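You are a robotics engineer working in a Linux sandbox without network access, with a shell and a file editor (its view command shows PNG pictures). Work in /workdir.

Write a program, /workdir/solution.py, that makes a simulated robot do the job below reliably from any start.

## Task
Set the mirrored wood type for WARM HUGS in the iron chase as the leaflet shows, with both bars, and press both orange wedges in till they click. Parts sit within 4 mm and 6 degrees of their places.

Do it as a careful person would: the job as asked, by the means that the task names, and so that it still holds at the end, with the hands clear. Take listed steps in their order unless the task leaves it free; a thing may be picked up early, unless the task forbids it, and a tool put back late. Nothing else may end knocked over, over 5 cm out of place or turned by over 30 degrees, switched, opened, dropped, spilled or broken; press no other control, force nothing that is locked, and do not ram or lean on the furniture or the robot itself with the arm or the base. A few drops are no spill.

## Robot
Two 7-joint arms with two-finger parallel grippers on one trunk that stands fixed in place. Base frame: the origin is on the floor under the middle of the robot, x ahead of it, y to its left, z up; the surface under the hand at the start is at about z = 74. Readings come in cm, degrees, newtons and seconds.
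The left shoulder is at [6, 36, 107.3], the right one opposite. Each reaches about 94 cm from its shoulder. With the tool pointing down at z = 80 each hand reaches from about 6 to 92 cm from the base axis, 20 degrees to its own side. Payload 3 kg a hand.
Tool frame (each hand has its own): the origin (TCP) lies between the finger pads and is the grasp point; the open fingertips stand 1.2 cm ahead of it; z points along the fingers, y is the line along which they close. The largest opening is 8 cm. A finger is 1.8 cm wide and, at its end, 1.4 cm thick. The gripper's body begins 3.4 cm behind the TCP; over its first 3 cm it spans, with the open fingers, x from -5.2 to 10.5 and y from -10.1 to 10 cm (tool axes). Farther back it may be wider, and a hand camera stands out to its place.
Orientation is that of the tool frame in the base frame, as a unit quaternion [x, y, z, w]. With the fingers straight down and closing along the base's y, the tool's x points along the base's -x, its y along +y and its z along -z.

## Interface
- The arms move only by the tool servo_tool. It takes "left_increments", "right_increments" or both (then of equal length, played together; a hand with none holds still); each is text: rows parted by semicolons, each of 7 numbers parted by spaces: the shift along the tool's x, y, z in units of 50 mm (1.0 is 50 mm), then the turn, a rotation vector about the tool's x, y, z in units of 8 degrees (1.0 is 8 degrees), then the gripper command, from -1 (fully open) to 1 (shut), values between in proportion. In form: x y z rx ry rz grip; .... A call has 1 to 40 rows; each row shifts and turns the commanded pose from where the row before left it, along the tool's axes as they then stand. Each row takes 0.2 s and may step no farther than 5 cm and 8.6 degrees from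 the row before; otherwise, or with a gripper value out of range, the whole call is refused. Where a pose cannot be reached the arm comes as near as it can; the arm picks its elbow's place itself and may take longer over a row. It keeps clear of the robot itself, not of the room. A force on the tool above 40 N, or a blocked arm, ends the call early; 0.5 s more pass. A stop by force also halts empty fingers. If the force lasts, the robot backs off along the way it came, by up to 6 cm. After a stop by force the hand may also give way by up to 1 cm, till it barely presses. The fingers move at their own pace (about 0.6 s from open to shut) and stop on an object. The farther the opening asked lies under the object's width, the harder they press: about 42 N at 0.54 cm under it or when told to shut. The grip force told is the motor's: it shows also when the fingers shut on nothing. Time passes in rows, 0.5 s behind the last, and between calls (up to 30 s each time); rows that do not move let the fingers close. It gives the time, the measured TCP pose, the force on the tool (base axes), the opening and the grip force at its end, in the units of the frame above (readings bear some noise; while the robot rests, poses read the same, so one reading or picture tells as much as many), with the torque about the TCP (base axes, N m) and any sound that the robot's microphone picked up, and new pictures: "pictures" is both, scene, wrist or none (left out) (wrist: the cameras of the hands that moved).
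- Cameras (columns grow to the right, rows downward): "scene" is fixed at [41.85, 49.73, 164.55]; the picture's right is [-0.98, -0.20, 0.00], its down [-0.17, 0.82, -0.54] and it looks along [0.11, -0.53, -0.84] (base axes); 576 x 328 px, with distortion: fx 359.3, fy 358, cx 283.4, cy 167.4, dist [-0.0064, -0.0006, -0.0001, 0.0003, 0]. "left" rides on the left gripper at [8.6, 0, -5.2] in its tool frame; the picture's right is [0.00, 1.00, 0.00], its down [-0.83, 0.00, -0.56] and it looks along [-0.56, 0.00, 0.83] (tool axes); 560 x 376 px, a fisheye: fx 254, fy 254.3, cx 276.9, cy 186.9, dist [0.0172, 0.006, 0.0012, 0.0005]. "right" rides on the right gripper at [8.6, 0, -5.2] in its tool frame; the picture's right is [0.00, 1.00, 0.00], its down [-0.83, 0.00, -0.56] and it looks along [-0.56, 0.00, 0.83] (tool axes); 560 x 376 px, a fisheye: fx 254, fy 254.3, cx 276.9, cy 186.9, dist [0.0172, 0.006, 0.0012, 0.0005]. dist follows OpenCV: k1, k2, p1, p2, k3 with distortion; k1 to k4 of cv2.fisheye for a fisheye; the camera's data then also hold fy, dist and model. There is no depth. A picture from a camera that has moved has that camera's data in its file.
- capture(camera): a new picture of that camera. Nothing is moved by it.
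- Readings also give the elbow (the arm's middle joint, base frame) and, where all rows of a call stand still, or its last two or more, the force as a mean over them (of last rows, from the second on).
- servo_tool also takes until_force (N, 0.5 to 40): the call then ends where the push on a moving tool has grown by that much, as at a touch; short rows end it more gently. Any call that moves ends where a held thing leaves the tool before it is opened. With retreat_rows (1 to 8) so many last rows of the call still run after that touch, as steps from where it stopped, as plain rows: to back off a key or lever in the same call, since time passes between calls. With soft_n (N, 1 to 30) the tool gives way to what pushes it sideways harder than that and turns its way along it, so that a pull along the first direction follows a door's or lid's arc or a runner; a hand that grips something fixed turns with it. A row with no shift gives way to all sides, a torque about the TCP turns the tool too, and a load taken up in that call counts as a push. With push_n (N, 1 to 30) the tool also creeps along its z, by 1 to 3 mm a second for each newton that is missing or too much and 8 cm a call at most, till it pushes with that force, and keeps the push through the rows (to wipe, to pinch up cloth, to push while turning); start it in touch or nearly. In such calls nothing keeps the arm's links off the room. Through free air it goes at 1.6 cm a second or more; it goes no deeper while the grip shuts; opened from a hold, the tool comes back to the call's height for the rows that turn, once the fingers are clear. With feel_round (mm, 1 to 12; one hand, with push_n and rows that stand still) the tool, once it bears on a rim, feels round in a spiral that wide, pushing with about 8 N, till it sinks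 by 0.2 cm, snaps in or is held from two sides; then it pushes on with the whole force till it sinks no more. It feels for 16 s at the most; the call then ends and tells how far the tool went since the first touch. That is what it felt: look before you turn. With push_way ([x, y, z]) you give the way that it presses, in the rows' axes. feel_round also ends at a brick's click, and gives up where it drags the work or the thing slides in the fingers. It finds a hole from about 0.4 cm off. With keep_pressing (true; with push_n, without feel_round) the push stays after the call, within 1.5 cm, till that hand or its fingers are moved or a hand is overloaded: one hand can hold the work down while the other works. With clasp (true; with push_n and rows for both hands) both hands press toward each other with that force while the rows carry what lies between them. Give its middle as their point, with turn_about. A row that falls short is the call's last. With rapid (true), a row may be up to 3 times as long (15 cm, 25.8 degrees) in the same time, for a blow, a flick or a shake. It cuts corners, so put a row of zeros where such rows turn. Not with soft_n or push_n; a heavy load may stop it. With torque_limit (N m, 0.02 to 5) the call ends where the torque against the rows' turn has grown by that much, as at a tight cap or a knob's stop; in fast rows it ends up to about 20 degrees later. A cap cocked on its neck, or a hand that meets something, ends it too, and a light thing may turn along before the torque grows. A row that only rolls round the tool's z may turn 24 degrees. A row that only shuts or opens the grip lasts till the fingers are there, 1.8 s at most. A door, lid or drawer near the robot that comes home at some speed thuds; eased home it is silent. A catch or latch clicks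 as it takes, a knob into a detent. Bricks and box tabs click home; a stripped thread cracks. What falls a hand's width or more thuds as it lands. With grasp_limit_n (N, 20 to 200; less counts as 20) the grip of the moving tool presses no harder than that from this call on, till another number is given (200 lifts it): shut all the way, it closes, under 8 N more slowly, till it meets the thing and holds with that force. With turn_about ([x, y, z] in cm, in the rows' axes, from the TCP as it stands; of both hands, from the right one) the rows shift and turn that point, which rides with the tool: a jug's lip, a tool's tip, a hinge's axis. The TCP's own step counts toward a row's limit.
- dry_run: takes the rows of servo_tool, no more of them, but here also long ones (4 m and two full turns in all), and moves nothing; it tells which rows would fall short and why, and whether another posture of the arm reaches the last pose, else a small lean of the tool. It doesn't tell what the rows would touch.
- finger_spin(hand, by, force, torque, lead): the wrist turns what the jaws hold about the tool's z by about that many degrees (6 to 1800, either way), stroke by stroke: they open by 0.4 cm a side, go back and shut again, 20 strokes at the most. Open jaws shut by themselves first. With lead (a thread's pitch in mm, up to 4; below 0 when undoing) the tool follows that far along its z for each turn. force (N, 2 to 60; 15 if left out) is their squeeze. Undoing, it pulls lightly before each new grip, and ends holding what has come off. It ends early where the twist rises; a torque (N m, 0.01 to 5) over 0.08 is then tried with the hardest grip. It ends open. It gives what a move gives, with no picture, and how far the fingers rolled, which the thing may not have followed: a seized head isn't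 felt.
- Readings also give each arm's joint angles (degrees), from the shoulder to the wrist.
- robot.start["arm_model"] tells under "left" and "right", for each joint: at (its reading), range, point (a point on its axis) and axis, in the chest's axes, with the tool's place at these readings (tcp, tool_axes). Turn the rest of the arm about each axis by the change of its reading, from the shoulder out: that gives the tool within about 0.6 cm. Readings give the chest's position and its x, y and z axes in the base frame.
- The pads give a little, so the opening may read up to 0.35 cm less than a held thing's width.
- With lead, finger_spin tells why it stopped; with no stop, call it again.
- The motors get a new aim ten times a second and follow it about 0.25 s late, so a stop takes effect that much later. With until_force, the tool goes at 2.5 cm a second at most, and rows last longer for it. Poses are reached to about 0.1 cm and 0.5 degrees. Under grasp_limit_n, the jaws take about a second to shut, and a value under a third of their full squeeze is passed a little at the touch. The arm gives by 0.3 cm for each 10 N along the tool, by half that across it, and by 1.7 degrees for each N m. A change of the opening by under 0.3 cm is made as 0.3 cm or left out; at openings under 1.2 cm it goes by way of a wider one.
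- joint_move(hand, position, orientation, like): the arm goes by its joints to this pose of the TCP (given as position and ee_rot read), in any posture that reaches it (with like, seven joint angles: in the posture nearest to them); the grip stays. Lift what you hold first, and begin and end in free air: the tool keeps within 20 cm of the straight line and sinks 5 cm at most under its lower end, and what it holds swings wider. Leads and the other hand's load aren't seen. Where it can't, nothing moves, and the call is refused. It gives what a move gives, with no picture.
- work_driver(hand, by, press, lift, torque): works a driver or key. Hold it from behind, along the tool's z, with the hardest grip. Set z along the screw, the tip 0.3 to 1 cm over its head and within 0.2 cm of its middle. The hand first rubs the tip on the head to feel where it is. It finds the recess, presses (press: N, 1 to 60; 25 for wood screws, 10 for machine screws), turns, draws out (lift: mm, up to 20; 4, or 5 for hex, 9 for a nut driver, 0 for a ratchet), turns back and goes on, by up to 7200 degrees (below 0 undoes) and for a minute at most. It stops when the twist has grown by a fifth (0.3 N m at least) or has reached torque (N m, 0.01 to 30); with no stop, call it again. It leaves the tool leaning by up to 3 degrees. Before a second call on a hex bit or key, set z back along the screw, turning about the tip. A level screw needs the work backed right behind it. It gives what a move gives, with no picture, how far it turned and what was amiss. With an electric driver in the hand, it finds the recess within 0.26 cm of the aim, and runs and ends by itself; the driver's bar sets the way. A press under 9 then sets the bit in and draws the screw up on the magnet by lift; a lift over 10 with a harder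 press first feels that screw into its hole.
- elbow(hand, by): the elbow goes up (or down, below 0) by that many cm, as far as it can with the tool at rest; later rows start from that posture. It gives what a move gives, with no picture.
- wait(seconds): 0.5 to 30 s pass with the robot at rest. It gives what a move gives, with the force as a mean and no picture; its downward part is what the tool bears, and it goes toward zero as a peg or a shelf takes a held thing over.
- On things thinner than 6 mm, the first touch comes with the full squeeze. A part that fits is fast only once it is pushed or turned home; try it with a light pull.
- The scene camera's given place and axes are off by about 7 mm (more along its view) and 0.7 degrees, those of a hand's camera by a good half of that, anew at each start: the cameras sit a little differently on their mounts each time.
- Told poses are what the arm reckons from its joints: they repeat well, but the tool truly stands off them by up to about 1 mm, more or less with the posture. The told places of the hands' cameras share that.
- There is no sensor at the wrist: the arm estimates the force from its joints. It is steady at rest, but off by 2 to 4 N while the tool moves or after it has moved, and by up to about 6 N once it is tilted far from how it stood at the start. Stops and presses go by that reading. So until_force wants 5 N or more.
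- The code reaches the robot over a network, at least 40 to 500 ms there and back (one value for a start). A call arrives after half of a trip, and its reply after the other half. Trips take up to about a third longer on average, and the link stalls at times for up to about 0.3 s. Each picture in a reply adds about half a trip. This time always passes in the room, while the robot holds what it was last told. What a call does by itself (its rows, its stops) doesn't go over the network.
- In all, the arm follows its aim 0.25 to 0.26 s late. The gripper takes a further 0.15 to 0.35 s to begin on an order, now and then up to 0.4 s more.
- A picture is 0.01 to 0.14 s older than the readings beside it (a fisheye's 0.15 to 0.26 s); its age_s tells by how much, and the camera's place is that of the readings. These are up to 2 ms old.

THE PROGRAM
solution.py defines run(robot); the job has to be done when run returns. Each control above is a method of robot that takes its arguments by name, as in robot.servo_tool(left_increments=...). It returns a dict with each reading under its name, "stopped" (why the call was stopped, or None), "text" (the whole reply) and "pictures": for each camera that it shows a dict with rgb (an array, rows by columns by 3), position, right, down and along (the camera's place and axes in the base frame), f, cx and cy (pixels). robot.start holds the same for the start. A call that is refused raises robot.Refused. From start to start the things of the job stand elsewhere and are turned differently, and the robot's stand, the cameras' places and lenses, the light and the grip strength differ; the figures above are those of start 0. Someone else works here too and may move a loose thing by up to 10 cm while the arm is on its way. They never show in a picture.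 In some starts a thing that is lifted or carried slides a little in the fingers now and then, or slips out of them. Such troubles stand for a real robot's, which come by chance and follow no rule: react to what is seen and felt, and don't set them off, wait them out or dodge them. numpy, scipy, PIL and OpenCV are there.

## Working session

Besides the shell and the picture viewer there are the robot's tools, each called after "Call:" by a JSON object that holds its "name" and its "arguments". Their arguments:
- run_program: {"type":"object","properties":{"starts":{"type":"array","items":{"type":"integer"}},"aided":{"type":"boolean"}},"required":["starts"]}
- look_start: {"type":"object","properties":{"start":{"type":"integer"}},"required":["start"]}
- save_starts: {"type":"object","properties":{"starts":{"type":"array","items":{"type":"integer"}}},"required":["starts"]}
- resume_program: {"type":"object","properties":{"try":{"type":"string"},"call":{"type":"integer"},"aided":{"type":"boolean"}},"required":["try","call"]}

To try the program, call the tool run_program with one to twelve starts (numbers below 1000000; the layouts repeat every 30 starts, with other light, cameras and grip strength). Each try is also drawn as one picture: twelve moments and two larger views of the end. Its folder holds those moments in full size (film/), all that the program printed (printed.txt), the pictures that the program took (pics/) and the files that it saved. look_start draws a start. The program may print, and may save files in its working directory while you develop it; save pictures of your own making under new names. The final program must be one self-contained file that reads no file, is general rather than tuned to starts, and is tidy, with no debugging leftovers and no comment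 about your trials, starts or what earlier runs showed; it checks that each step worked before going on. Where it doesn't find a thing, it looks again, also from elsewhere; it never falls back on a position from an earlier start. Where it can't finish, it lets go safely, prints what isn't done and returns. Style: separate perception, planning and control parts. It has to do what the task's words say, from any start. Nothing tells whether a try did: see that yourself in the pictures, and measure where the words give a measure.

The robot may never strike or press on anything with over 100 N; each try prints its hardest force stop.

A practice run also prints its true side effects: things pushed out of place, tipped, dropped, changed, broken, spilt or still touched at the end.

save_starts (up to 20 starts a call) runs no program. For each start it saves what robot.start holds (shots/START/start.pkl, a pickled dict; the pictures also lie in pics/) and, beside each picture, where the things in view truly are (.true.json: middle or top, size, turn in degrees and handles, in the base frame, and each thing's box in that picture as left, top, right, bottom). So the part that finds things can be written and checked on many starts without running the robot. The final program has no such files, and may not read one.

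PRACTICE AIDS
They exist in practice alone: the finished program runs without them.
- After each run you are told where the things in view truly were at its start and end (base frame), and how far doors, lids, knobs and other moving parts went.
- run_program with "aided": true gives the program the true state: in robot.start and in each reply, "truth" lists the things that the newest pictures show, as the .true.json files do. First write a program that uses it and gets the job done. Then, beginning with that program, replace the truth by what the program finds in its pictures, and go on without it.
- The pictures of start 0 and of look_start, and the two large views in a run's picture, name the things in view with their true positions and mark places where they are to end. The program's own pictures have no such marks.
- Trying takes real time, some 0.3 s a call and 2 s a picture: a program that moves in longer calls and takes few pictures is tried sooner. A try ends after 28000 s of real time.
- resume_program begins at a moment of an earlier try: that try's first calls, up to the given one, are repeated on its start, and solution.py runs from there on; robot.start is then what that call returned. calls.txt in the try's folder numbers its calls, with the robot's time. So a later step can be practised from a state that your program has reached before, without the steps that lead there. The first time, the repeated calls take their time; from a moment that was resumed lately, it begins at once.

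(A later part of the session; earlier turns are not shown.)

```bash
cd /workdir && sed -n 1000,1400p solution.py
```

```text
    """Of all the ways a part can be turned, those whose silhouettes fit the views best."""
    for _ in range(2):
        blobs = [Blob(view, point, shape.colour, bench) for view in views]
        rays = [unit(blob.middle - view.pose.p) for blob, view in zip(blobs, views)]
        across = [np.eye(3) - np.outer(ray, ray) for ray in rays]
        misses = sum(matrix @ (blob.middle - point) for matrix, blob in zip(across, blobs))
        point = point + np.linalg.solve(sum(across) + 0.02 * np.eye(3), misses)
    poses = [Pose(point - sunk * Z, R) for sunk in (0, 0.5) for R in TUMBLES]
    return sorted(poses, key=lambda pose: -sum(blob.cover(shape, pose) for blob in blobs))[:12]


def triangulate(views, bench, shape, guess):
    """Fits a part to views from different sides, which also tell how high it lies and how it leans."""
    hiding = bench.hiding()
    ground = [bench.table, bench.board, *bench.chase_solids(), *(box.grown((-0.3, -0.3, 0)) for box in bench.form_solids())]

    def refined(pose, shift, tilt):
        pose, support = fit_part(views, shape, Prior(pose, shift, tilt), hiding, (4, 3, 2))
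        clearance = gap(shape.solids_at(pose), ground)
        unlikely = 0.5 * (clearance < -0.4) + 0.15 * (clearance > 0.6)
        return np.mean([likeness(view, shape, pose, support, bench) for view in views]) - unlikely, pose

    score, pose = refined(guess, (0.3, 0.3, 0.02), (0.1, 0.1, 8))
    best = (score + 0.03, pose)
    starts = [Pose(views[0].toward(guess.p, guess.p[2] + rise), guess.R @ turn(X, roll))
              for rise in (0, -0.8, 0.8, 1.6, 2.4) for roll in ((0, 45, 90, 135) if shape.kind == "bar" else [0])]
    if shape.kind != "bar" and score < 0.8:
        starts += tumbled_guesses(views, bench, shape, guess.p)
    for pose in starts:
        pose, _ = fit_part(views, shape, Prior(pose, (0.8, 0.8, 0.8), (15, 15, 15)), hiding, (14, 9, 5, 3))
        if shape.kind == "bar":
            pose = pose.shifted(lengthwise(views, shape, pose, hiding))
        best = min(best, refined(pose, (0.3, 0.3, 0.3), (8, 8, 8)), key=by_score)
    return best


def head_up(view, shape, pose):
    """Of the two ways round that a nearly symmetric block can stand, the likelier one."""
    if not shape.bare_spot or pose.R[2, 2] < 0.5:
        return pose
    spot = Pose((*shape.bare_spot, BODY / 2 + RELIEF))
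    return min((pose @ Pose(R=twin) for twin in shape.twins),
               key=lambda way: read(view.ink, view.project(grid_on(way @ spot, 0.04, 50))).mean())


def examine(view, bench, sighting):
    """The sighting with its likeliest guesses fitted to the picture."""
    ranked = sorted(((score, shape, pose) for shape, found in sighting.guesses.items() for score, pose in found),
                    key=by_score)
    guesses = {}
    for _, shape, pose in ranked[:10]:
        score, pose = measure(view, bench, shape, pose)
        guesses.setdefault(shape, []).append((score, head_up(view, shape, pose)))
    return Sighting(guesses, sighting.detail, 0.15 if sighting.fallen() else 0.05)


def sight_parts(view, bench, shapes, missing):
    """What the picture shows of the loose parts, measured where they are close."""
    def table_chart(masks):
        chart = Chart(view, bench.table.pose.at_height(bench.height + 2), bench.table.size[:2] / 2, 3, masks)
        chart.open &= (view.detail(chart.points) > FAR) & ~bench.leaflet_floor().covers(chart.points)
        return chart

    charts = {colour: table_chart(bench.lookalikes(colour, view)) for colour in {shape.colour for shape in shapes}}
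    found = [s for shape in shapes if shape.kind == "bar" for s in sight_bar(view, bench, shape, charts[shape.colour])]
    if chart := charts.get("orange"):
        found += [match_silhouettes(view, bench, point, [WEDGE])
                  for point in summits(chart, chart(view.paint("orange")), 0.8, 0.25) if in_full_view(view, point, 2)]
    if chart := charts.get("wood"):
        inked = table_chart(bench.form_faces())(view.paint("ink"))
        wooden = inked + chart(0.4 * view.paint("brown") + 0.3 * view.paint("wood"))
        found += [s for point in summits(chart, wooden, 1, 0.15) if in_full_view(view, point, 2.3)
                  for s in sight_block(view, bench, point, missing)]
    kept = []
    for sighting in sorted(found, key=lambda s: 0.3 * s.fallen() - s.score):
        if sighting.score > 0.45 and not any(sighting.overlaps(other) for other in kept):
            sighting.detail = float(view.detail(sighting.pose.p))
            sighting = examine(view, bench, sighting) if sighting.detail > CLOSE else sighting
            if sighting.score > LEAST_SCORE[sighting.shape.kind] - 0.25 * (sighting.shape is WEDGE):
                kept.append(sighting)
    return kept


def measure_held(view, shape, held):
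    """The held part's pose in the tool's axes, where it may have slid or pivoted, and its likeness."""
    sink = 0.02 if shape.kind == "bar" else 0.3
    prior = Prior(view.tool @ held, (0.4, 0.04, sink), (0.5, 8, 0.5), view.tool.R)
    slides = [(0, 0, 0), (0, 0.5, 0), (0.7, 0, 0), (-0.7, 0, 0), (0, 0, 15), (0, 0, -15)]
    best = (0, held)
    for x, z, pivot in slides:
        start = view.tool @ Pose((x, 0, z), turn(Y, pivot)) @ held
        pose, support = fit_part([view], shape, prior, [], (14, 9, 5, 3, 2, 2), start)
        local = view.tool.inverse() @ pose
        score = likeness(view, shape, pose, support) - misturn(local.R, held.R) / 300
        best = min(best, (score, local), key=by_score)
        if best[0] > 0.9:
            break
    return best


# --- What is known of the bench ----------------------------------------------

CHASE_SUPPORT = 0.55

# How far a part may be off its place: to the foot, sideways, in height, and in degrees.
SEATED = {"block": (0.5, 0.7, 0.25, 7), "bar": (0.35, 0.35, 0.25, 2.5), "wedge": (0.27, 0.3, 0.6, 7)}
NEARLY_SEATED = {"block": (4, 4, 0.25, 25), "bar": (4, 3.5, 1, 12), "wedge": (0, 0, 0, 0)}


class Bench:
    """The fixtures, the parts that are set (in the chase's axes) and the loose ones."""

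    def __init__(self, table, board, chase, leaflet):
        self.table, self.board, self.chase, self.leaflet = table, board, chase, leaflet
        self.form, self.sightings, self.in_hand = {}, [], None
        self.awkward = []

    @property
    def height(self):
        return top_of(self.table)

    def leaflet_floor(self):
        """The part of the table that the leaflet stands on."""
        foot = self.leaflet.pose @ (self.leaflet.size * (-0.5, 0, 0.5))
        side = LEAFLET_SIZE[0] / 2 + 1
        frame = Pose(foot, turn(Z, heading(self.leaflet.pose.R[:, 1]) - 90))
        return span((-0.5, 25), (-side, side), (0, 1)).moved(frame)

    def floor_screen(self):
        """Covers the wooden floor that shows past the table's front edge."""
        return Box(self.table.pose @ Pose(-self.table.size[0] * X), self.table.size)

    def chase_solids(self):
        return [box.moved(self.chase) for box in CHASE_SOLIDS]

    def form_solids(self, without=None):
        return [box for name, pose in self.form.items() if name != without
                for box in SHAPES[name].solids_at(self.chase @ pose)]

    def hiding(self):
        """What can stand between a camera and a part in the chase."""
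        return self.form_solids() + self.chase_solids()[1:]

    def lookalikes(self, colour, view):
        """The floor and the set parts that could be taken for this colour; from afar, inked type looks orange."""
        alike = ["blue"] if colour == "blue" else ["brown", "orange", "wood"]
        if colour == "orange" and view.detail(self.chase.p) > CLOSE - 1:
            alike.remove("wood")
        return [self.floor_screen()] + [box.grown(0.1) for name, pose in self.form.items() if SHAPES[name].colour in alike
                                        for box in SHAPES[name].solids_at(self.chase @ pose)]

    def form_faces(self):
        """Thin plates on the parts that are set."""
        return [Box(self.chase @ pose @ Pose((SHAPES[name].size[2] + RELIEF) / 2 * Z), (*SHAPES[name].size[:2], RELIEF))
                for name, pose in self.form.items()]

    def things(self, without=None):
        """All that stands on the table, with margins for how well it is known."""
        boxes = [self.leaflet.grown(1.0), *self.chase_solids(), *self.form_solids(without)]
        for sighting in self.sightings:
            if without is None or sighting.name != without:
                margin = 0.1 if sighting.detail > CLOSE else 0.5
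                boxes += [box.grown((margin, margin, 0.1)) for box in sighting.solids()]
        return boxes

    def obstacles(self, without=None):
        return [self.table, self.board.grown((0.3, 0.3, 0)), *self.things(without)]

    def ground(self, point):
        """The height of the level surface under a point."""
        levels = (self.board, self.chase_solids()[0])
        return max([self.height] + [top_of(box) for box in levels if box.covers(point, 0.3)])

    def uneven(self, points, radius):
        """Whether something at these points could lean on the chase or the board's edge."""
        at_edge = self.board.covers(points, radius).any() and not self.board.covers(points, -radius).all()
        return at_edge or self.chase_solids()[0].covers(points, radius).any()

    def headroom(self, shape, pose):
        """How far a part is above whatever would bear it."""
        points = pose @ np.vstack([shape.vertices, shape.edges[:, :3]])
        floor = np.full(len(points), self.height)
        for box in (self.board, *self.chase_solids(), *self.form_solids()):
            under = box.covers(points, -0.1) & (points[:, 2] > top_of(box) - 0.7)
            floor = np.where(under, np.maximum(floor, top_of(box)), floor)
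        return float((points[:, 2] - floor).min())

    def may_lean(self, shape, score, pose):
        """Whether one view leaves doubt about how a part lies."""
        uneven = self.uneven(np.vstack([pose.p, pose @ shape.vertices]), 0.8)
        return score < 0.72 or uneven and (shape.kind != "block" or score < 0.88)

    def was_awkward(self, name, pose):
        """Whether the part has lain like this before and had to be moved."""
        return any(other == name and np.linalg.norm(pose.p - before.p) < 5
                   and misturn(SHAPES[name].twin_near(pose, before.R).R, before.R) < 20 for other, before in self.awkward)

    def sighting(self, name):
        return next((s for s in self.sightings if s.name == name), None)

    def forget(self, name):
        self.form.pop(name, None)
        self.sightings = [s for s in self.sightings if s.name != name]

    def expect(self, name, pose):
        """Notes where a part has probably come to lie."""
        self.forget(name)
        self.sightings.append(Sighting({SHAPES[name]: [(0.9, pose)]}))
        self.sightings[-1].name = name

    def offset(self, name, pose):
        """A pose in the chase's axes, its distance from the part's place along them, and its misturn."""
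        local = SHAPES[name].twin_near(self.chase.inverse() @ pose, PLACES[name].R)
        return local, np.abs(local.p - PLACES[name].p), misturn(local.R, PLACES[name].R)

    def seat(self, name, pose):
        """Counts the part as set if it lies flat at its place; its neighbours close what gap is left."""
        local, distance, angle = self.offset(name, pose)
        *slack, play = SEATED[SHAPES[name].kind]
        seated = (distance < slack).all() and angle < play
        if seated:
            self.forget(name)
            self.form[name] = local
        return seated

    def needs_sliding(self, name, pose):
        """Whether the part stands in the chase the right way round, near its place."""
        _, distance, angle = self.offset(name, pose)
        *slack, play = NEARLY_SEATED[SHAPES[name].kind]
        return (distance < slack).all() and angle < play

    def notice(self, view, sought=None):
        """Takes in what a picture shows; the sought part has to be found in it anew."""
        names = [name for name in PLACES if name not in self.form and name != self.in_hand]
        before = {s.name: s.pose.p for s in self.sightings}
        self.sightings = [s for s in self.sightings if not (sought and s.name == sought) and not gone(view, s)]
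        standing = {s.name for s in self.sightings if not s.fallen()}
        missing = [BLOCKS[name] for name in names if name in BLOCKS and name not in standing]
        fresh = sight_parts(view, self, list(dict.fromkeys(SHAPES[name] for name in names)), missing)
        for new in fresh:
            rivals = [old for old in self.sightings if old.overlaps(new)]
            if all(old.worth() < 1.15 * new.worth() for old in rivals if old.name or old in fresh):
                self.sightings = [old for old in self.sightings if old not in rivals] + [new]
        self.hand_out(names, before)

    def hand_out(self, names, before):
        """Gives each name to one sighting; between equals, to the one nearest to where it was."""
        merit = np.zeros((len(names), len(self.sightings)))
        for j, sighting in enumerate(self.sightings):
            sighting.name = None
            for i, name in enumerate(names):
                if SHAPES[name] in sighting.guesses:
                    away = np.linalg.norm(sighting.pose.p - before.get(name, self.chase @ PLACES[name].p))
                    merit[i, j] = (sighting.guesses[SHAPES[name]][0][0] - 0.2 * sighting.fallen()
                                   + 0.02 / (1 + away) + 0.03 * (name == WEDGES[0]))
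        for i, j in zip(*linear_sum_assignment(merit, maximize=True)):
            if merit[i, j] > 0:
                self.sightings[j].name = names[i]
        self.sightings = [s for s in self.sightings if s.name or s.shape.kind != "bar"]

    def track_chase(self, view):
        """Measures the chase anew, as it is loose; false if the picture does not show it there."""
        chase, support = fit_chase(view, self.chase, self.form_solids() + view.load)
        if support > CHASE_SUPPORT:
            self.chase = chase
        return support > CHASE_SUPPORT


def find_bench(views, height):
    board = find_board(views, height + BOARD)
    chase = board and find_chase(views, board)
    leaflet = board and find_leaflet(sorted(views, key=lambda view: -view.tool.p[2])[:4], board)
    return Bench(find_table(views, board), board, chase, leaflet) if chase and leaflet else None


def gone(view, sighting):
    """Whether the picture plainly shows that a part is no longer where it was seen."""
    middle = sighting.pose.p
    if view.detail(middle) < FAR + 1 or not in_full_view(view, middle, 2.5):
        return False
    points = sighting.pose @ (sighting.shape.vertices * 0.3)
    return read(view.surface(sighting.shape.colour), view.project(points)[None]).mean() < 0.1


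# =============================================================================
# Planning
# =============================================================================

DOWN = np.diag([-1.0, 1.0, -1.0])
SHOULDER, WRIST = vec(6, 36, 107.3), 20.7
WIDEST, EYE = 8.0, vec(8.6, 0, -5.2)
TRAVEL_HEIGHT, CARRY_HEIGHT = 9.0, 7.0
TIP_FROM, TIP_TO = 50, -34
HANDOVER_OFFSET, OVERHANG = 5.8, 0.6
GRASP_OFFSETS = {"block": [0], "wedge": [0, 1, -1], "bar": [0, 3, -3, 5.5, -5.5, 6.8, -6.8]}
WEDGE_TRIALS = (0, 0.08, -0.08, 0.16, -0.16, 0.24, -0.24)
PARKED_JOINTS = [-10, -31, 0, 160, 0, 51, -30]


def upright(yaw):
    """The tool pointing down, with its camera looking along this heading."""
    return turn(Z, yaw) @ DOWN


def lean_and_yaw(R):
    lean = unit(np.cross(-Z, R[:, 2])) * angle_between(-Z, R[:, 2])
    return lean, heading(-(turn(lean, 1).T @ R)[:, 0])


class Reach:
    """What one arm can get at."""

    def __init__(self, side):
        self.side, self.sign = side, 1 if side == "left" else -1
        self.shoulder = SHOULDER * (1, self.sign, 1)
        self.park = Pose((40, 42 * self.sign, 100), upright(-20 * self.sign))

    def easy_yaw(self, place):
        return heading(place - self.shoulder) - 45 * self.sign

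    def yaw(self, pose):
        """The tool's yaw as the wrist's range counts it."""
        easy = self.easy_yaw(pose.p)
        return easy + wrap(lean_and_yaw(pose.R)[1] - easy)

    def strain(self, pose):
        """How awkward a pose is for the arm; infinite where it is out of reach."""
        stretch = np.linalg.norm(pose @ (-WRIST * Z) - self.shoulder)
        twist = abs(self.yaw(pose) - self.easy_yaw(pose.p))
        across = -self.sign * pose.p[1]
        if stretch > 78.5 or twist > 148 or across > 20:
            return np.inf
        return max(0, stretch - 73) / 2 + max(0, twist - 110) / 10 + max(0, across) / 5

    def path(self, poses, step, swing=8.4):
        """The poses with others between them, at most a step and a swing apart."""
        path = poses[:1]
        for a, b in zip(poses, poses[1:]):
            first, last = (np.r_[pose.p, lean_and_yaw(pose.R)[0], self.yaw(pose)] for pose in (a, b))
            change = last - first
            rows = max(np.linalg.norm(change[:3]) / step, (np.linalg.norm(change[3:6]) + abs(change[6])) / swing)
            for state in np.linspace(first, last, int(np.ceil(rows - 1e-6)) + 1)[1:]:
                path.append(Pose(state[:3], turn(state[3:6], 1) @ upright(state[6])))
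        return path


REACHES = [Reach("left"), Reach("right")]


def plan_route(bench, reach, start, goal, opening, load):
    """Up, across and down again, higher or nearer to the robot where something is in the way.

    If it can, it carries a part round the type that is set rather than over it.
    """
    moving = [box.grown(0.4) for box in finger_solids(opening) + HAND_BODY + load]
    obstacles, columns = bench.obstacles(), [box.grown((-0.3, -0.3, 30)) for box in bench.form_solids()]

    def clear(boxes, others, poses):
        return not (boxes and others) or all(gap([box.moved(pose) for box in boxes], others) > -0.3 for pose in poses)

    detours = sorted(itertools.product((0, 3, 8), (0, 6, 12, 20)), key=sum)
    for avoided, (lift, retreat) in itertools.product((columns, []), detours):
        height = bench.height + (CARRY_HEIGHT if load else TRAVEL_HEIGHT) + lift
        ends = [pose.at_height(max(pose.p[2], height)) for pose in (start, goal)]
        limit = max(start.p[0], goal.p[0]) - retreat
        way = [ends[0], *(pose.shifted(min(0, limit - pose.p[0]) * X) for pose in ends), ends[1]]
        poses = reach.path(way, 2.5)[1:-1]
        if clear(load, avoided, poses) and clear(moving, obstacles, poses):
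            return way + [goal]
    return None


def plan_surveys(bench):
    """Views from above that together show all of the table where parts can lie."""
    middle = bench.board.pose.at_height(bench.height)
    return [(reach, middle @ Pose((x, y * reach.sign, z), upright(yaw * reach.sign)))
            for reach in REACHES
            for x, y, z, yaw in ((-14, 12, 19, 0), (-14, 34, 19, 0), (8, 38, 20, 0), (8, 14, 21, 0))]


def plan_search(bench, name, near, again):
    """Close views of what could be the part, then surveys from new places, first round where it was."""
    shape = SHAPES[name]
    for sighting in sorted(bench.sightings, key=lambda s: s.score):
        if sighting.shape.kind == shape.kind and sighting.detail < CLOSE and (sighting.score < 0.7 or not sighting.name):
            yield from itertools.islice(plan_looks(bench, shape, sighting.pose, None), 1)
    for round_ in (2 * again, 2 * again + 1):
        shift = turn(Z, 137 * round_) @ vec(6, 0, -2 * (round_ % 3)) * (round_ > 0)
        for reach, pose in sorted(plan_surveys(bench), key=lambda survey: np.linalg.norm(survey[1].p - near)):
            pose = pose.shifted(shift)
            if reach.strain(pose) < np.inf and gap(hand_solids(pose, WIDEST), bench.obstacles()) > 0.5:
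                yield reach, pose


def plan_calibration(bench, reach):
    """Views of the chase from several sides and heights."""
    middle = bench.chase @ (RAIL * Z)
    away = (middle - reach.shoulder) * (1, 1, 0)
    middle = middle - unit(away) * max(0, np.linalg.norm(away) - 74)
    views = []
    for yaw, ahead, aside, height, pitch in ((0, 0, 0, 11, 0), (0, -5, 0, 9, -22), (-90, 0, -7, 11, 0),
```

```bash
cd /workdir && sed -n 1400,1830p solution.py
```

```text
    for yaw, ahead, aside, height, pitch in ((0, 0, 0, 11, 0), (0, -5, 0, 9, -22), (-90, 0, -7, 11, 0),
                                             (-90, 0, 0, 17, 0), (-165, 0, 0, 10, 0), (-90, 2, 7, 9, 0),
                                             (-90, 0, 0, 5.5, 0)):
        R = upright(yaw * reach.sign)
        views.append(Pose(middle + R @ vec(-ahead, aside * reach.sign, -height), R @ turn(Y, pitch)))
    return [pose for pose in views if reach.strain(pose) < np.inf]


def upper_face(pose):
    """Which of a part's axes stands most nearly upright, and its way up."""
    axis = np.abs(pose.R[2]).argmax()
    return axis, pose.R[:, axis] * np.sign(pose.R[2, axis])


def plan_looks(bench, shape, pose, pick, earlier=None):
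    """Close views of a part's upper face, first those from where the hand goes on to take it.

    After an earlier view, they see it from another side.
    """
    obstacles, looks = bench.obstacles(), []
    for reach in REACHES:
        sideways = unit(np.cross(pose.p - reach.shoulder, Z))
        wanted = lean_and_yaw(pick.tool.R)[1] if pick else reach.easy_yaw(pose.p)
        for lean, swing in itertools.product((0, 15, 30), range(-180, 180, 30)):
            R = turn(sideways, lean) @ upright(wanted + swing)
            tool = Pose(pose.p - (9.5 if shape.kind == "bar" else 6.5) * R[:, 2], R)
            slant = angle_between(tool @ EYE - pose.p, upper_face(pose)[1])
            cost = reach.strain(tool) + lean / 8 + abs(swing) / 30 + max(0, slant - 42) / 3
            if earlier:
                cost += max(0, 40 - angle_between(tool @ EYE - pose.p, earlier.pose.p - pose.p)) / 3
            looks.append((cost + 8 * (bool(pick) and pick.reach is not reach), reach, tool))
    for cost, reach, tool in sorted(looks, key=lambda look: look[0]):
        if cost < np.inf and gap(hand_solids(tool, WIDEST), obstacles) > 0.5:
            yield reach, tool


# --- Taking a part -----------------------------------------------------------

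class Pick:
    """A grasp and what it is for: to set the part, tip it up, roll it over or just move it.

    If the tool comes at the part askew, the part turns square to the pads as they shut.
    """

    def __init__(self, reach, purpose, square, pose, width, cost=0, askew=np.eye(3)):
        self.reach, self.purpose, self.width = reach, purpose, width
        self.tool = Pose(pose.p + askew @ (square.p - pose.p), askew @ square.R)
        self.held = square.inverse() @ pose
        self.cost = cost + reach.strain(self.tool)
        self.spread = 2.5 * (np.abs(self.tool.R[:, 1] @ pose.R).sum() - 1)
        self.opening = None


def grasp(shape, pose, closing, overlap, pitch=0, along=0):
    """The tool over the part's upper face, with the fingertips this far down its sides."""
    axis, up = upper_face(pose)
    level = np.column_stack([np.cross(up, closing), closing, -up])
    R = level @ turn(Y, pitch)
    tips = pose.p + up * (shape.size[axis] / 2 - overlap) + level[:, 0] * along
    return Pose(tips - TIP * R[:, 2], R)


def setting_axes(reach, name):
    """The part's axes in the tool's while it is set."""
    return upright(0 if name in WEDGES else -90 * reach.sign).T @ PLACES[name].R


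def pinches(shape, pose):
    """The directions along which the fingers can shut on a part, with its axis and width there."""
    for axis in range(3):
        tapering = shape.kind == "wedge" and axis == 1 and pose.R[2, 2] < -0.5
        if axis != upper_face(pose)[0] and shape.size[axis] < 6 and not tapering:
            width = shape.size[axis] + (RELIEF if shape.kind == "block" and axis == 2 else 0)
            yield from ((sign * pose.R[:, axis], axis, width) for sign in (1, -1))


def useful_picks(bench, reach, name, pose):
    """The grasps that get a part into the chase or onto its foot."""
    shape = SHAPES[name]
    standing = shape.twin_near(pose, turn(Z, heading(pose.R[:, 0]))).R[2, 2] > 0.7
    for closing, axis, width in pinches(shape, pose):
        if standing:
            pick = Pick(reach, "set", grasp(shape, pose, closing, 0.8 if name in FIRST_ROW else 0.65), pose, width)
            if shape.kind != "block":
                pick.held = shape.twin_near(pick.held, setting_axes(reach, name))
            if misturn(pick.held.R, setting_axes(reach, name)) < 1:
                home = bench.chase @ PLACES[name] @ pick.held.inverse()
                pick.cost += reach.strain(home) + abs(reach.yaw(home) - reach.yaw(pick.tool)) / 500
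                yield pick
        elif shape.kind == "bar":
            yield Pick(reach, "roll", grasp(shape, pose, closing, 0.75, along=HANDOVER_OFFSET), pose, width)
        elif axis != 2:
            tool = grasp(shape, pose, closing, 0.55 if shape.kind == "wedge" else 0.8, TIP_FROM)
            foot_to_robot = pose.R[0, 2] > 0.7 or pose.R[2, 2] < -0.7
            if foot_to_robot and abs(lean_and_yaw(tool.R)[1]) < 30:
                yield Pick(reach, "tip", tool, pose, width)


def moving_picks(bench, reach, name, pose):
    """Any grasps that will lift a part, also where it is hemmed in, leans or is far off."""
    shape = SHAPES[name]
    for closing, axis, width in pinches(shape, pose):
        sideways = unit(np.cross(closing, Z))
        slants = [(np.eye(3), 0), (turn(sideways, 15), 20), (turn(sideways, -15), 20)]
        slants += [(turn(sideways, angle_between(closing, Z) - 90), 22)] * int(abs(closing[2]) > 0.35)
        slants += [(turn(Z, 20), 20), (turn(Z, -20), 20)] * (shape.kind != "bar")
        offsets = GRASP_OFFSETS[shape.kind] if axis else [0]
        for (overlap, a), (pitch, b), (askew, c), along in itertools.product(
                ((0.9, 0), (0.6, 3)), ((0, 0), (15, 3), (-15, 3), (30, 6), (-30, 6)), slants, offsets):
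            cost = 50 + a + b + c + 10 * (axis == 2) + abs(along) / 3
            yield Pick(reach, "move", grasp(shape, pose, closing, overlap, pitch, along), pose, width, cost, askew)


def plan_picks(bench, name, pose, kinds=(useful_picks, moving_picks)):
    """The grasps that the hand has room for, the most useful first and the tight ones last."""
    obstacles, things = bench.obstacles(without=name), bench.things(without=name)
    for kind in kinds:
        picks = [pick for reach in REACHES for pick in kind(bench, reach, name, pose) if pick.cost < np.inf]
        tight = []
        for pick in sorted(picks, key=lambda p: p.cost):
            for spare in (1.8, 0.8):
                pick.opening = min(pick.width + spare + pick.spread, WIDEST)
                hand = hand_solids(pick.tool, pick.opening)
                if gap(hand, obstacles) > 0.05 and gap(hand, things) > 0.25:
                    yield pick
                    break
            else:
                tight += [pick] * (gap(hand, obstacles) > 0.05)
        yield from tight


def plan_drags(bench, name, pose):
    """Where the shut fingers press on a part that they cannot get round, and the shift that frees it."""
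    shape, (axis, up) = SHAPES[name], upper_face(pose)
    obstacles, top = bench.obstacles(without=name), pose.p + up * shape.size[axis] / 2
    ways = [sign * way for way in pose.R.T[::-1] if abs(way[2]) < 0.2 for sign in (1, -1)]
    wedged = min(gap(shape.solids_at(pose), obstacles), 0) - 0.2
    for length, way in itertools.product((1.5, 2.3, 3.5), ways):
        shift = length * way
        swept = [box for share in (0.5, 1) for box in shape.solids_at(pose.shifted(share * shift))]
        if gap(swept, obstacles) < wedged or not any(plan_picks(bench, name, pose.shifted(shift))):
            continue
        for aside, reach, yaw in itertools.product([0 * Z, *ways], REACHES, range(0, 360, 90)):
            tool = Pose(top + TIP * Z + 0.4 * aside, upright(heading(way) + yaw))
            if reach.strain(tool) < 6 and gap(hand_solids(tool, 0) + hand_solids(tool.shifted(shift), 0), obstacles) > 0.1:
                yield reach, tool, shift + 0.3 * way


# --- Putting a part down on the board ----------------------------------------

def plan_stopovers(bench, reach, name, held, tool, purpose, fussy):
    """Tool poses that leave the held part on a free spot, and how it will lie there.

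    If fussy, only those from which the next grasp gets the part nearer to being set.
    """
    shape = SHAPES[name]
    if purpose == "tip":
        foot = -held.R[:, 2]
        pitch = -np.degrees(np.arctan2(foot[0], foot[2]))
        turns = [DOWN @ turn(Y, TIP_TO if abs(pitch) > 70 else max(TIP_TO, pitch))]
    else:
        level = shape.levelled(tool.R @ held.R) @ held.R.T
        square = turn(Z, -lean_and_yaw(level)[1]) @ level
        turns = [turn(Z, yaw) @ square for yaw in range(0, 360, 30)]
        turns.sort(key=lambda R: abs(reach.yaw(Pose(tool.p, R)) - reach.yaw(tool)))
    spots = grid_on(bench.board.pose, bench.board.size[:2] / 2 - 4, 0.5).reshape(-1, 3)
    costs = np.linalg.norm(spots - tool.p, axis=1) + 0.7 * np.linalg.norm(spots - bench.chase @ (-12 * X), axis=1)
    things, obstacles = bench.things(), bench.obstacles()
    opening = float(np.abs(held.R[1]) @ shape.size) + 0.8
    for spot in spots[np.argsort(costs)]:
        if gap([Box(Pose(spot + Z), (5, 5, 2))], things) < 0:
            continue
        for R in turns:
            pose = shape.resting(spot, R @ held.R, top_of(bench.board))
            lying = shape.resting(spot, shape.levelled(pose.R), top_of(bench.board))
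            goal = pose @ held.inverse()
            if (reach.strain(goal) > 4 or not bench.board.covers(pose @ shape.vertices, -1.5).all()
                    or gap(shape.solids_at(pose), things) < 1.5 or gap(hand_solids(goal, opening), things) < 0.5):
                continue
            goal = goal.shifted(max(0, 0.2 - gap(hand_solids(goal, opening), obstacles)) * Z)
            onward = plan_picks(bench, name, lying, [useful_picks])
            if not fussy or (not bench.was_awkward(name, lying) and any(pick.cost < 5 for pick in onward)):
                yield goal, lying


# --- Setting a part in the chase ---------------------------------------------

def sits_well(reach, name, held):
    """Whether the part is still square in the fingers, and neither too deep nor about to fall."""
    shape, tips = SHAPES[name], held.inverse() @ (TIP * Z)
    return (misturn(held.R, setting_axes(reach, name)) < 9 and 0.2 < shape.size[2] / 2 - tips[2] < 1.2
            and np.abs(tips[:2]).max() < (2 if shape.kind == "bar" else 0.55))


def crowding(bench, name):
    """How far the parts that are set reach into this one's place, from the head and from the left."""
    shape, place = SHAPES[name], PLACES[name]
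    head, left = ((place @ shape.vertices)[:, i].max() for i in (0, 1))
    back = side = 0.0
    for other, pose in bench.form.items():
        near, far = (f(pose @ SHAPES[other].vertices, axis=0) for f in (np.min, np.max))
        if PLACES[other].p[0] > place.p[0] + 0.5 and near[1] < left + 1 and far[1] > left - shape.size[0] - 1:
            back = max(back, head - near[0])
        elif abs(PLACES[other].p[0] - place.p[0]) < 0.5 and PLACES[other].p[1] > place.p[1]:
            side = max(side, left - near[1])
    return back, side


def plan_settings(bench, reach, name, held):
    """Ways of the tool from over the chase to where it lets go, to be tried one after the other.

    Each leg is to lower or to push.  The fingers have no room between the rows, so the part is let go
    from as low as they can get.  A block is pushed into its corner before that, a bar is left with
    one end on the rail, and a wedge feels for the gap between its ribs.
    """
    shape, place = SHAPES[name], PLACES[name]
    head, left = crowding(bench, name)
    opening, obstacles = float(np.abs(held.R[1]) @ shape.size) + 0.5, bench.chase_solids() + bench.form_solids()

    def tool(x, y, z):
        return bench.chase @ place.shifted((x, y, z)) @ held.inverse()

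    def lowest(*spots, floor=0.12):
        return next((z for z in np.arange(floor, 2.5, 0.05)
                     if all(gap(hand_solids(tool(x, y, z), opening), obstacles) > 0.17 for x, y in spots)), 2.5)

    def wedge_way(aside):
        spot = (-0.1, aside)
        return [("lower", tool(*spot, 2.0)), ("lower", tool(*spot, lowest(spot)))]

    def bar_way(spare):
        spot = (-head - 0.35 - spare, OVERHANG * reach.sign)
        return [("lower", tool(*spot, 3.0)), ("lower", tool(*spot, lowest(spot, floor=RAIL + 0.05)))]

    def block_way(spare):
        x, y = -head - 0.25 - spare, -left - 0.25 - spare
        drop = lowest((x, y), (0.1, 0.1))
        legs = [("lower", tool(x, y, 2.8))]
        if place.p[1] - shape.size[0] / 2 + y > 0.15 - INNER[1]:
            return legs + [("lower", tool(x, y, drop)), ("push", tool(0.1, 0.1, drop))]
        over, home = max(drop, RAIL + 0.3), 0.13 + 0.7 * spare
        return legs + [("lower", tool(x, y, over)), ("push", tool(x, home, over)),
                       ("lower", tool(x, home - 0.03, drop)), ("push", tool(0.1, 0.08, drop))]

    if shape.kind == "wedge":
        return map(wedge_way, WEDGE_TRIALS)
    return map(bar_way if shape.kind == "bar" else block_way, (0, 0.1, 0.2))


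def bar_strokes(name, local):
    """The fingertips' ways that slide a bar off the rail and then up to its row."""
    home = PLACES[name].p[0]
    for x, y, _ in local @ (np.outer((1, -1), X) * BAR[0] / 2):
        if abs(y) > INNER[1] - 0.35:
            yield [vec(min(x, home) - 0.9, np.sign(y) * (reached + FINGER_WIDTH / 2), BAR[2] + 0.2)
                   for reached in (max(abs(y), INNER[1]) + 0.7, INNER[1] - 0.35)]
    start, stop = (x - BAR[1] / 2 - FINGER_THICKNESS for x in (min(local.p[0], home) - 0.6, home + 0.08))
    height = 0.3 if start - FINGER_THICKNESS > 1 - INNER[0] else RAIL + 0.17
    yield [vec(start, 0, height), vec(stop, 0, height)]


def block_strokes(name, local, clear):
    """The fingertips' ways that slide a block up to its neighbour and then to the head."""
    (back, right, _), (back_home, right_home, _) = ((pose @ SHAPES[name].vertices).min(0) for pose in (local, PLACES[name]))
    sideways = [(local.p[0], y - FINGER_WIDTH / 2) for y in (right - 0.5, right_home - 0.05)]
    onward = [(x - FINGER_THICKNESS, PLACES[name].p[1]) for x in (back - 0.5, back_home)]
    for spots, distance in ((sideways, right_home - right), (onward, back_home - back)):
        strokes = ([vec(*spot, z) for spot in spots] for z in np.arange(0.6, BODY - 0.3, 0.1))
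        yield from itertools.islice((stroke for stroke in strokes if all(map(clear, stroke))), int(distance > 0.2))


def plan_strokes(bench, reach, name, pose):
    """Where the shut fingers start and stop to slide a part to its place."""
    local, obstacles = bench.chase.inverse() @ pose, bench.chase_solids() + bench.form_solids()

    def tool(tips):
        return bench.chase @ Pose(tips + TIP * Z, upright(-90 * reach.sign))

    def clear(tips):
        return gap(hand_solids(tool(tips), 0), obstacles) > 0.12

    strokes = bar_strokes(name, local) if name in BARS else block_strokes(name, local, clear)
    return [[tool(tips) for tips in stroke] for stroke in strokes]


def plan_handover(bench, giver, taker, held):
    """Tool poses in which one hand shows a bar and the other takes it by its other two faces."""
    shape = BARS["reglet"]
    giving = Pose((46, HANDOVER_OFFSET * giver.sign, bench.height + 16), turn(Y, 45) @ upright(-90 * giver.sign))
    R = turn(Y, -45) @ upright(-90 * taker.sign)
    bar = shape.twin_near(giving @ held, R @ UPSIDE_DOWN)
    R = bar.R @ UPSIDE_DOWN
    taking = Pose(bar @ vec(HANDOVER_OFFSET, 0, BAR[2] / 2 - 0.9 + TIP), R)
    return giving, taking, taking.inverse() @ bar


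# =============================================================================
# Control
# =============================================================================

class Setback(Exception):
    """A step did not go as planned; the job lets go safely, looks again and tries anew."""


class Arm:
    """One arm.  The robot takes steps from its commanded pose, which is followed here as the aim."""

    def __init__(self, robot, reach, sounds):
        self.robot, self.reach, self.side, self.sounds = robot, reach, reach.side, sounds
        self.camera = Camera()
        self.asked, self.held_width, self.load = WIDEST, None, []
        self.take_in(robot.start)
        self.aim, self.doubt = self.pose, 0.02 ** 2

    def take_in(self, reply):
        rotation = Rotation.from_quat(reply[self.side + "_ee_rot"]).as_matrix()
        self.pose = Pose(reply[self.side + "_position"], rotation)
        self.force = np.array(reply[self.side + "_ft_force"], float)
        self.opening = reply[self.side + "_gripper_width"]
        self.winding = abs(reply[self.side + "_joint angles"][2])
        self.sounds += [sound for sound in ("snap", "pop") for _ in range(str(reply.get("heard")).count(sound))]

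    def rows(self, poses):
        steps = [a.inverse() @ b for a, b in zip(poses, poses[1:])]
        grip = float(np.clip(1 - 2 * self.asked / WIDEST, -1, 1))
        rows = [(*step.p / 5, *turn_vector(step.R) / 8, grip) for step in steps]
        return {self.side + "_increments": "; ".join(" ".join(f"{v:.6f}" for v in row) for row in rows)}

    def play(self, poses, **options):
        """Runs the rows through these poses and gives the last reply."""
        for first in range(0, len(poses) - 1, 40):
            part = poses[first:first + 41]
            reply = self.robot.servo_tool(**self.rows(part), **options)
            self.take_in(reply)
            self.aim = part[-1]
            self.doubt += (0.003 * np.linalg.norm(part[-1].p - part[0].p)) ** 2
            if reply["stopped"]:
                self.aim, self.doubt = self.pose, 0.05 ** 2
                if "as was asked" in reply["stopped"]:
                    self.aim = min(self.reach.path(part, 0.01), key=lambda pose: np.linalg.norm(pose.p - self.pose.p))
                    break
                raise Setback(reply["stopped"])
        if self.held_width and abs(self.opening - self.held_width) > 0.35:
            raise Setback("the part has slipped")
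        return reply

    def move(self, *way, step=4.5):
        """Through free air, where the measured pose tells what the commanded one is."""
        poses = self.reach.path([self.aim, *way], step)
        self.play(poses + poses[-1:] * (len(poses) == 1))
        error = self.pose.p - self.aim.p
        if np.linalg.norm(error) > 0.4 or misturn(self.pose.R, self.aim.R) > 2:
            self.aim, self.doubt = self.pose, 0.05 ** 2
            if np.linalg.norm(error) > 2.5:
                raise Setback("the arm fell short")
            return
        gain = self.doubt / (self.doubt + 0.045 ** 2)
        self.aim, self.doubt = self.aim.shifted(gain * error), self.doubt * (1 - gain)

    def swing_to_park(self):
        """Many moves wind up the shoulder; a move by the joints undoes that.  False if it is refused."""
        park = self.reach.park
        try:
            reply = self.robot.joint_move(hand=self.side, position=park.p.tolist(), like=PARKED_JOINTS,
                                          orientation=Rotation.from_matrix(park.R).as_quat().tolist())
        except self.robot.Refused:
            return False
        self.take_in(reply)
        self.aim, self.doubt = self.pose, 0.05 ** 2
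        return np.linalg.norm(self.pose.p - park.p) < 2

    def push(self, goal, step):
        """In touch with something, which holds the tool off its aim."""
        poses = self.reach.path([self.aim, goal], step)
        self.play(poses + poses[-1:])

    def feel(self, goal, step=0.3, force=8):
        """Goes until it meets something; gives how far short of the goal that is."""
        poses = self.reach.path([self.aim, goal], step)
        reply = self.play(poses + poses[-1:] * (len(poses) == 1), until_force=force)
        return float(np.linalg.norm(self.pose.p - goal.p)) if reply["stopped"] else 0.0

    def grip(self, opening):
        self.asked = opening
        self.play([self.aim] * 2)

    def clasp(self, width, tolerance):
        """Shuts on a part of this width; false if there is none between the fingers."""
        self.grip(width - 0.8)
        found = -0.35 < self.opening - width < tolerance
        self.held_width = self.opening if found else None
        return found

    def release(self, spare):
        width, self.held_width, self.load = self.held_width or self.opening, None, []
        self.grip(width + spare)

    def look(self):
        reply = self.play([self.aim] * 2, pictures="wrist")
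        picture = reply["pictures"].get(self.side) or self.robot.capture(camera=self.side)["pictures"][self.side]
        load = [box.moved(self.pose) for box in self.load]
        return View(picture, self.camera, self.pose, hand_solids(self.pose, self.opening), load)

    def can_follow(self, way):
        poses = self.reach.path([self.aim, *way], 20, 30)
        reply = self.robot.dry_run(**self.rows((poses + poses[-1:])[:41]))
        return self.side + " hand would fall short" not in reply["text"]


# =============================================================================
# The job
# =============================================================================

TRIES_PER_PART = 14
HARDEST_PRESS = 33
MOST_WINDING = 45


class Job:
    def __init__(self, robot):
        self.sounds = []
        self.arms = {reach.side: Arm(robot, reach, self.sounds) for reach in REACHES}
        self.bench = self.arm = self.held = None

    # --- Getting about ---

    def use(self, reach):
        """Makes this the working arm; the other one gets out of the way."""
        if self.arm and self.arm.reach is not reach:
            self.park()
        self.arm = self.arms[reach.side]
```

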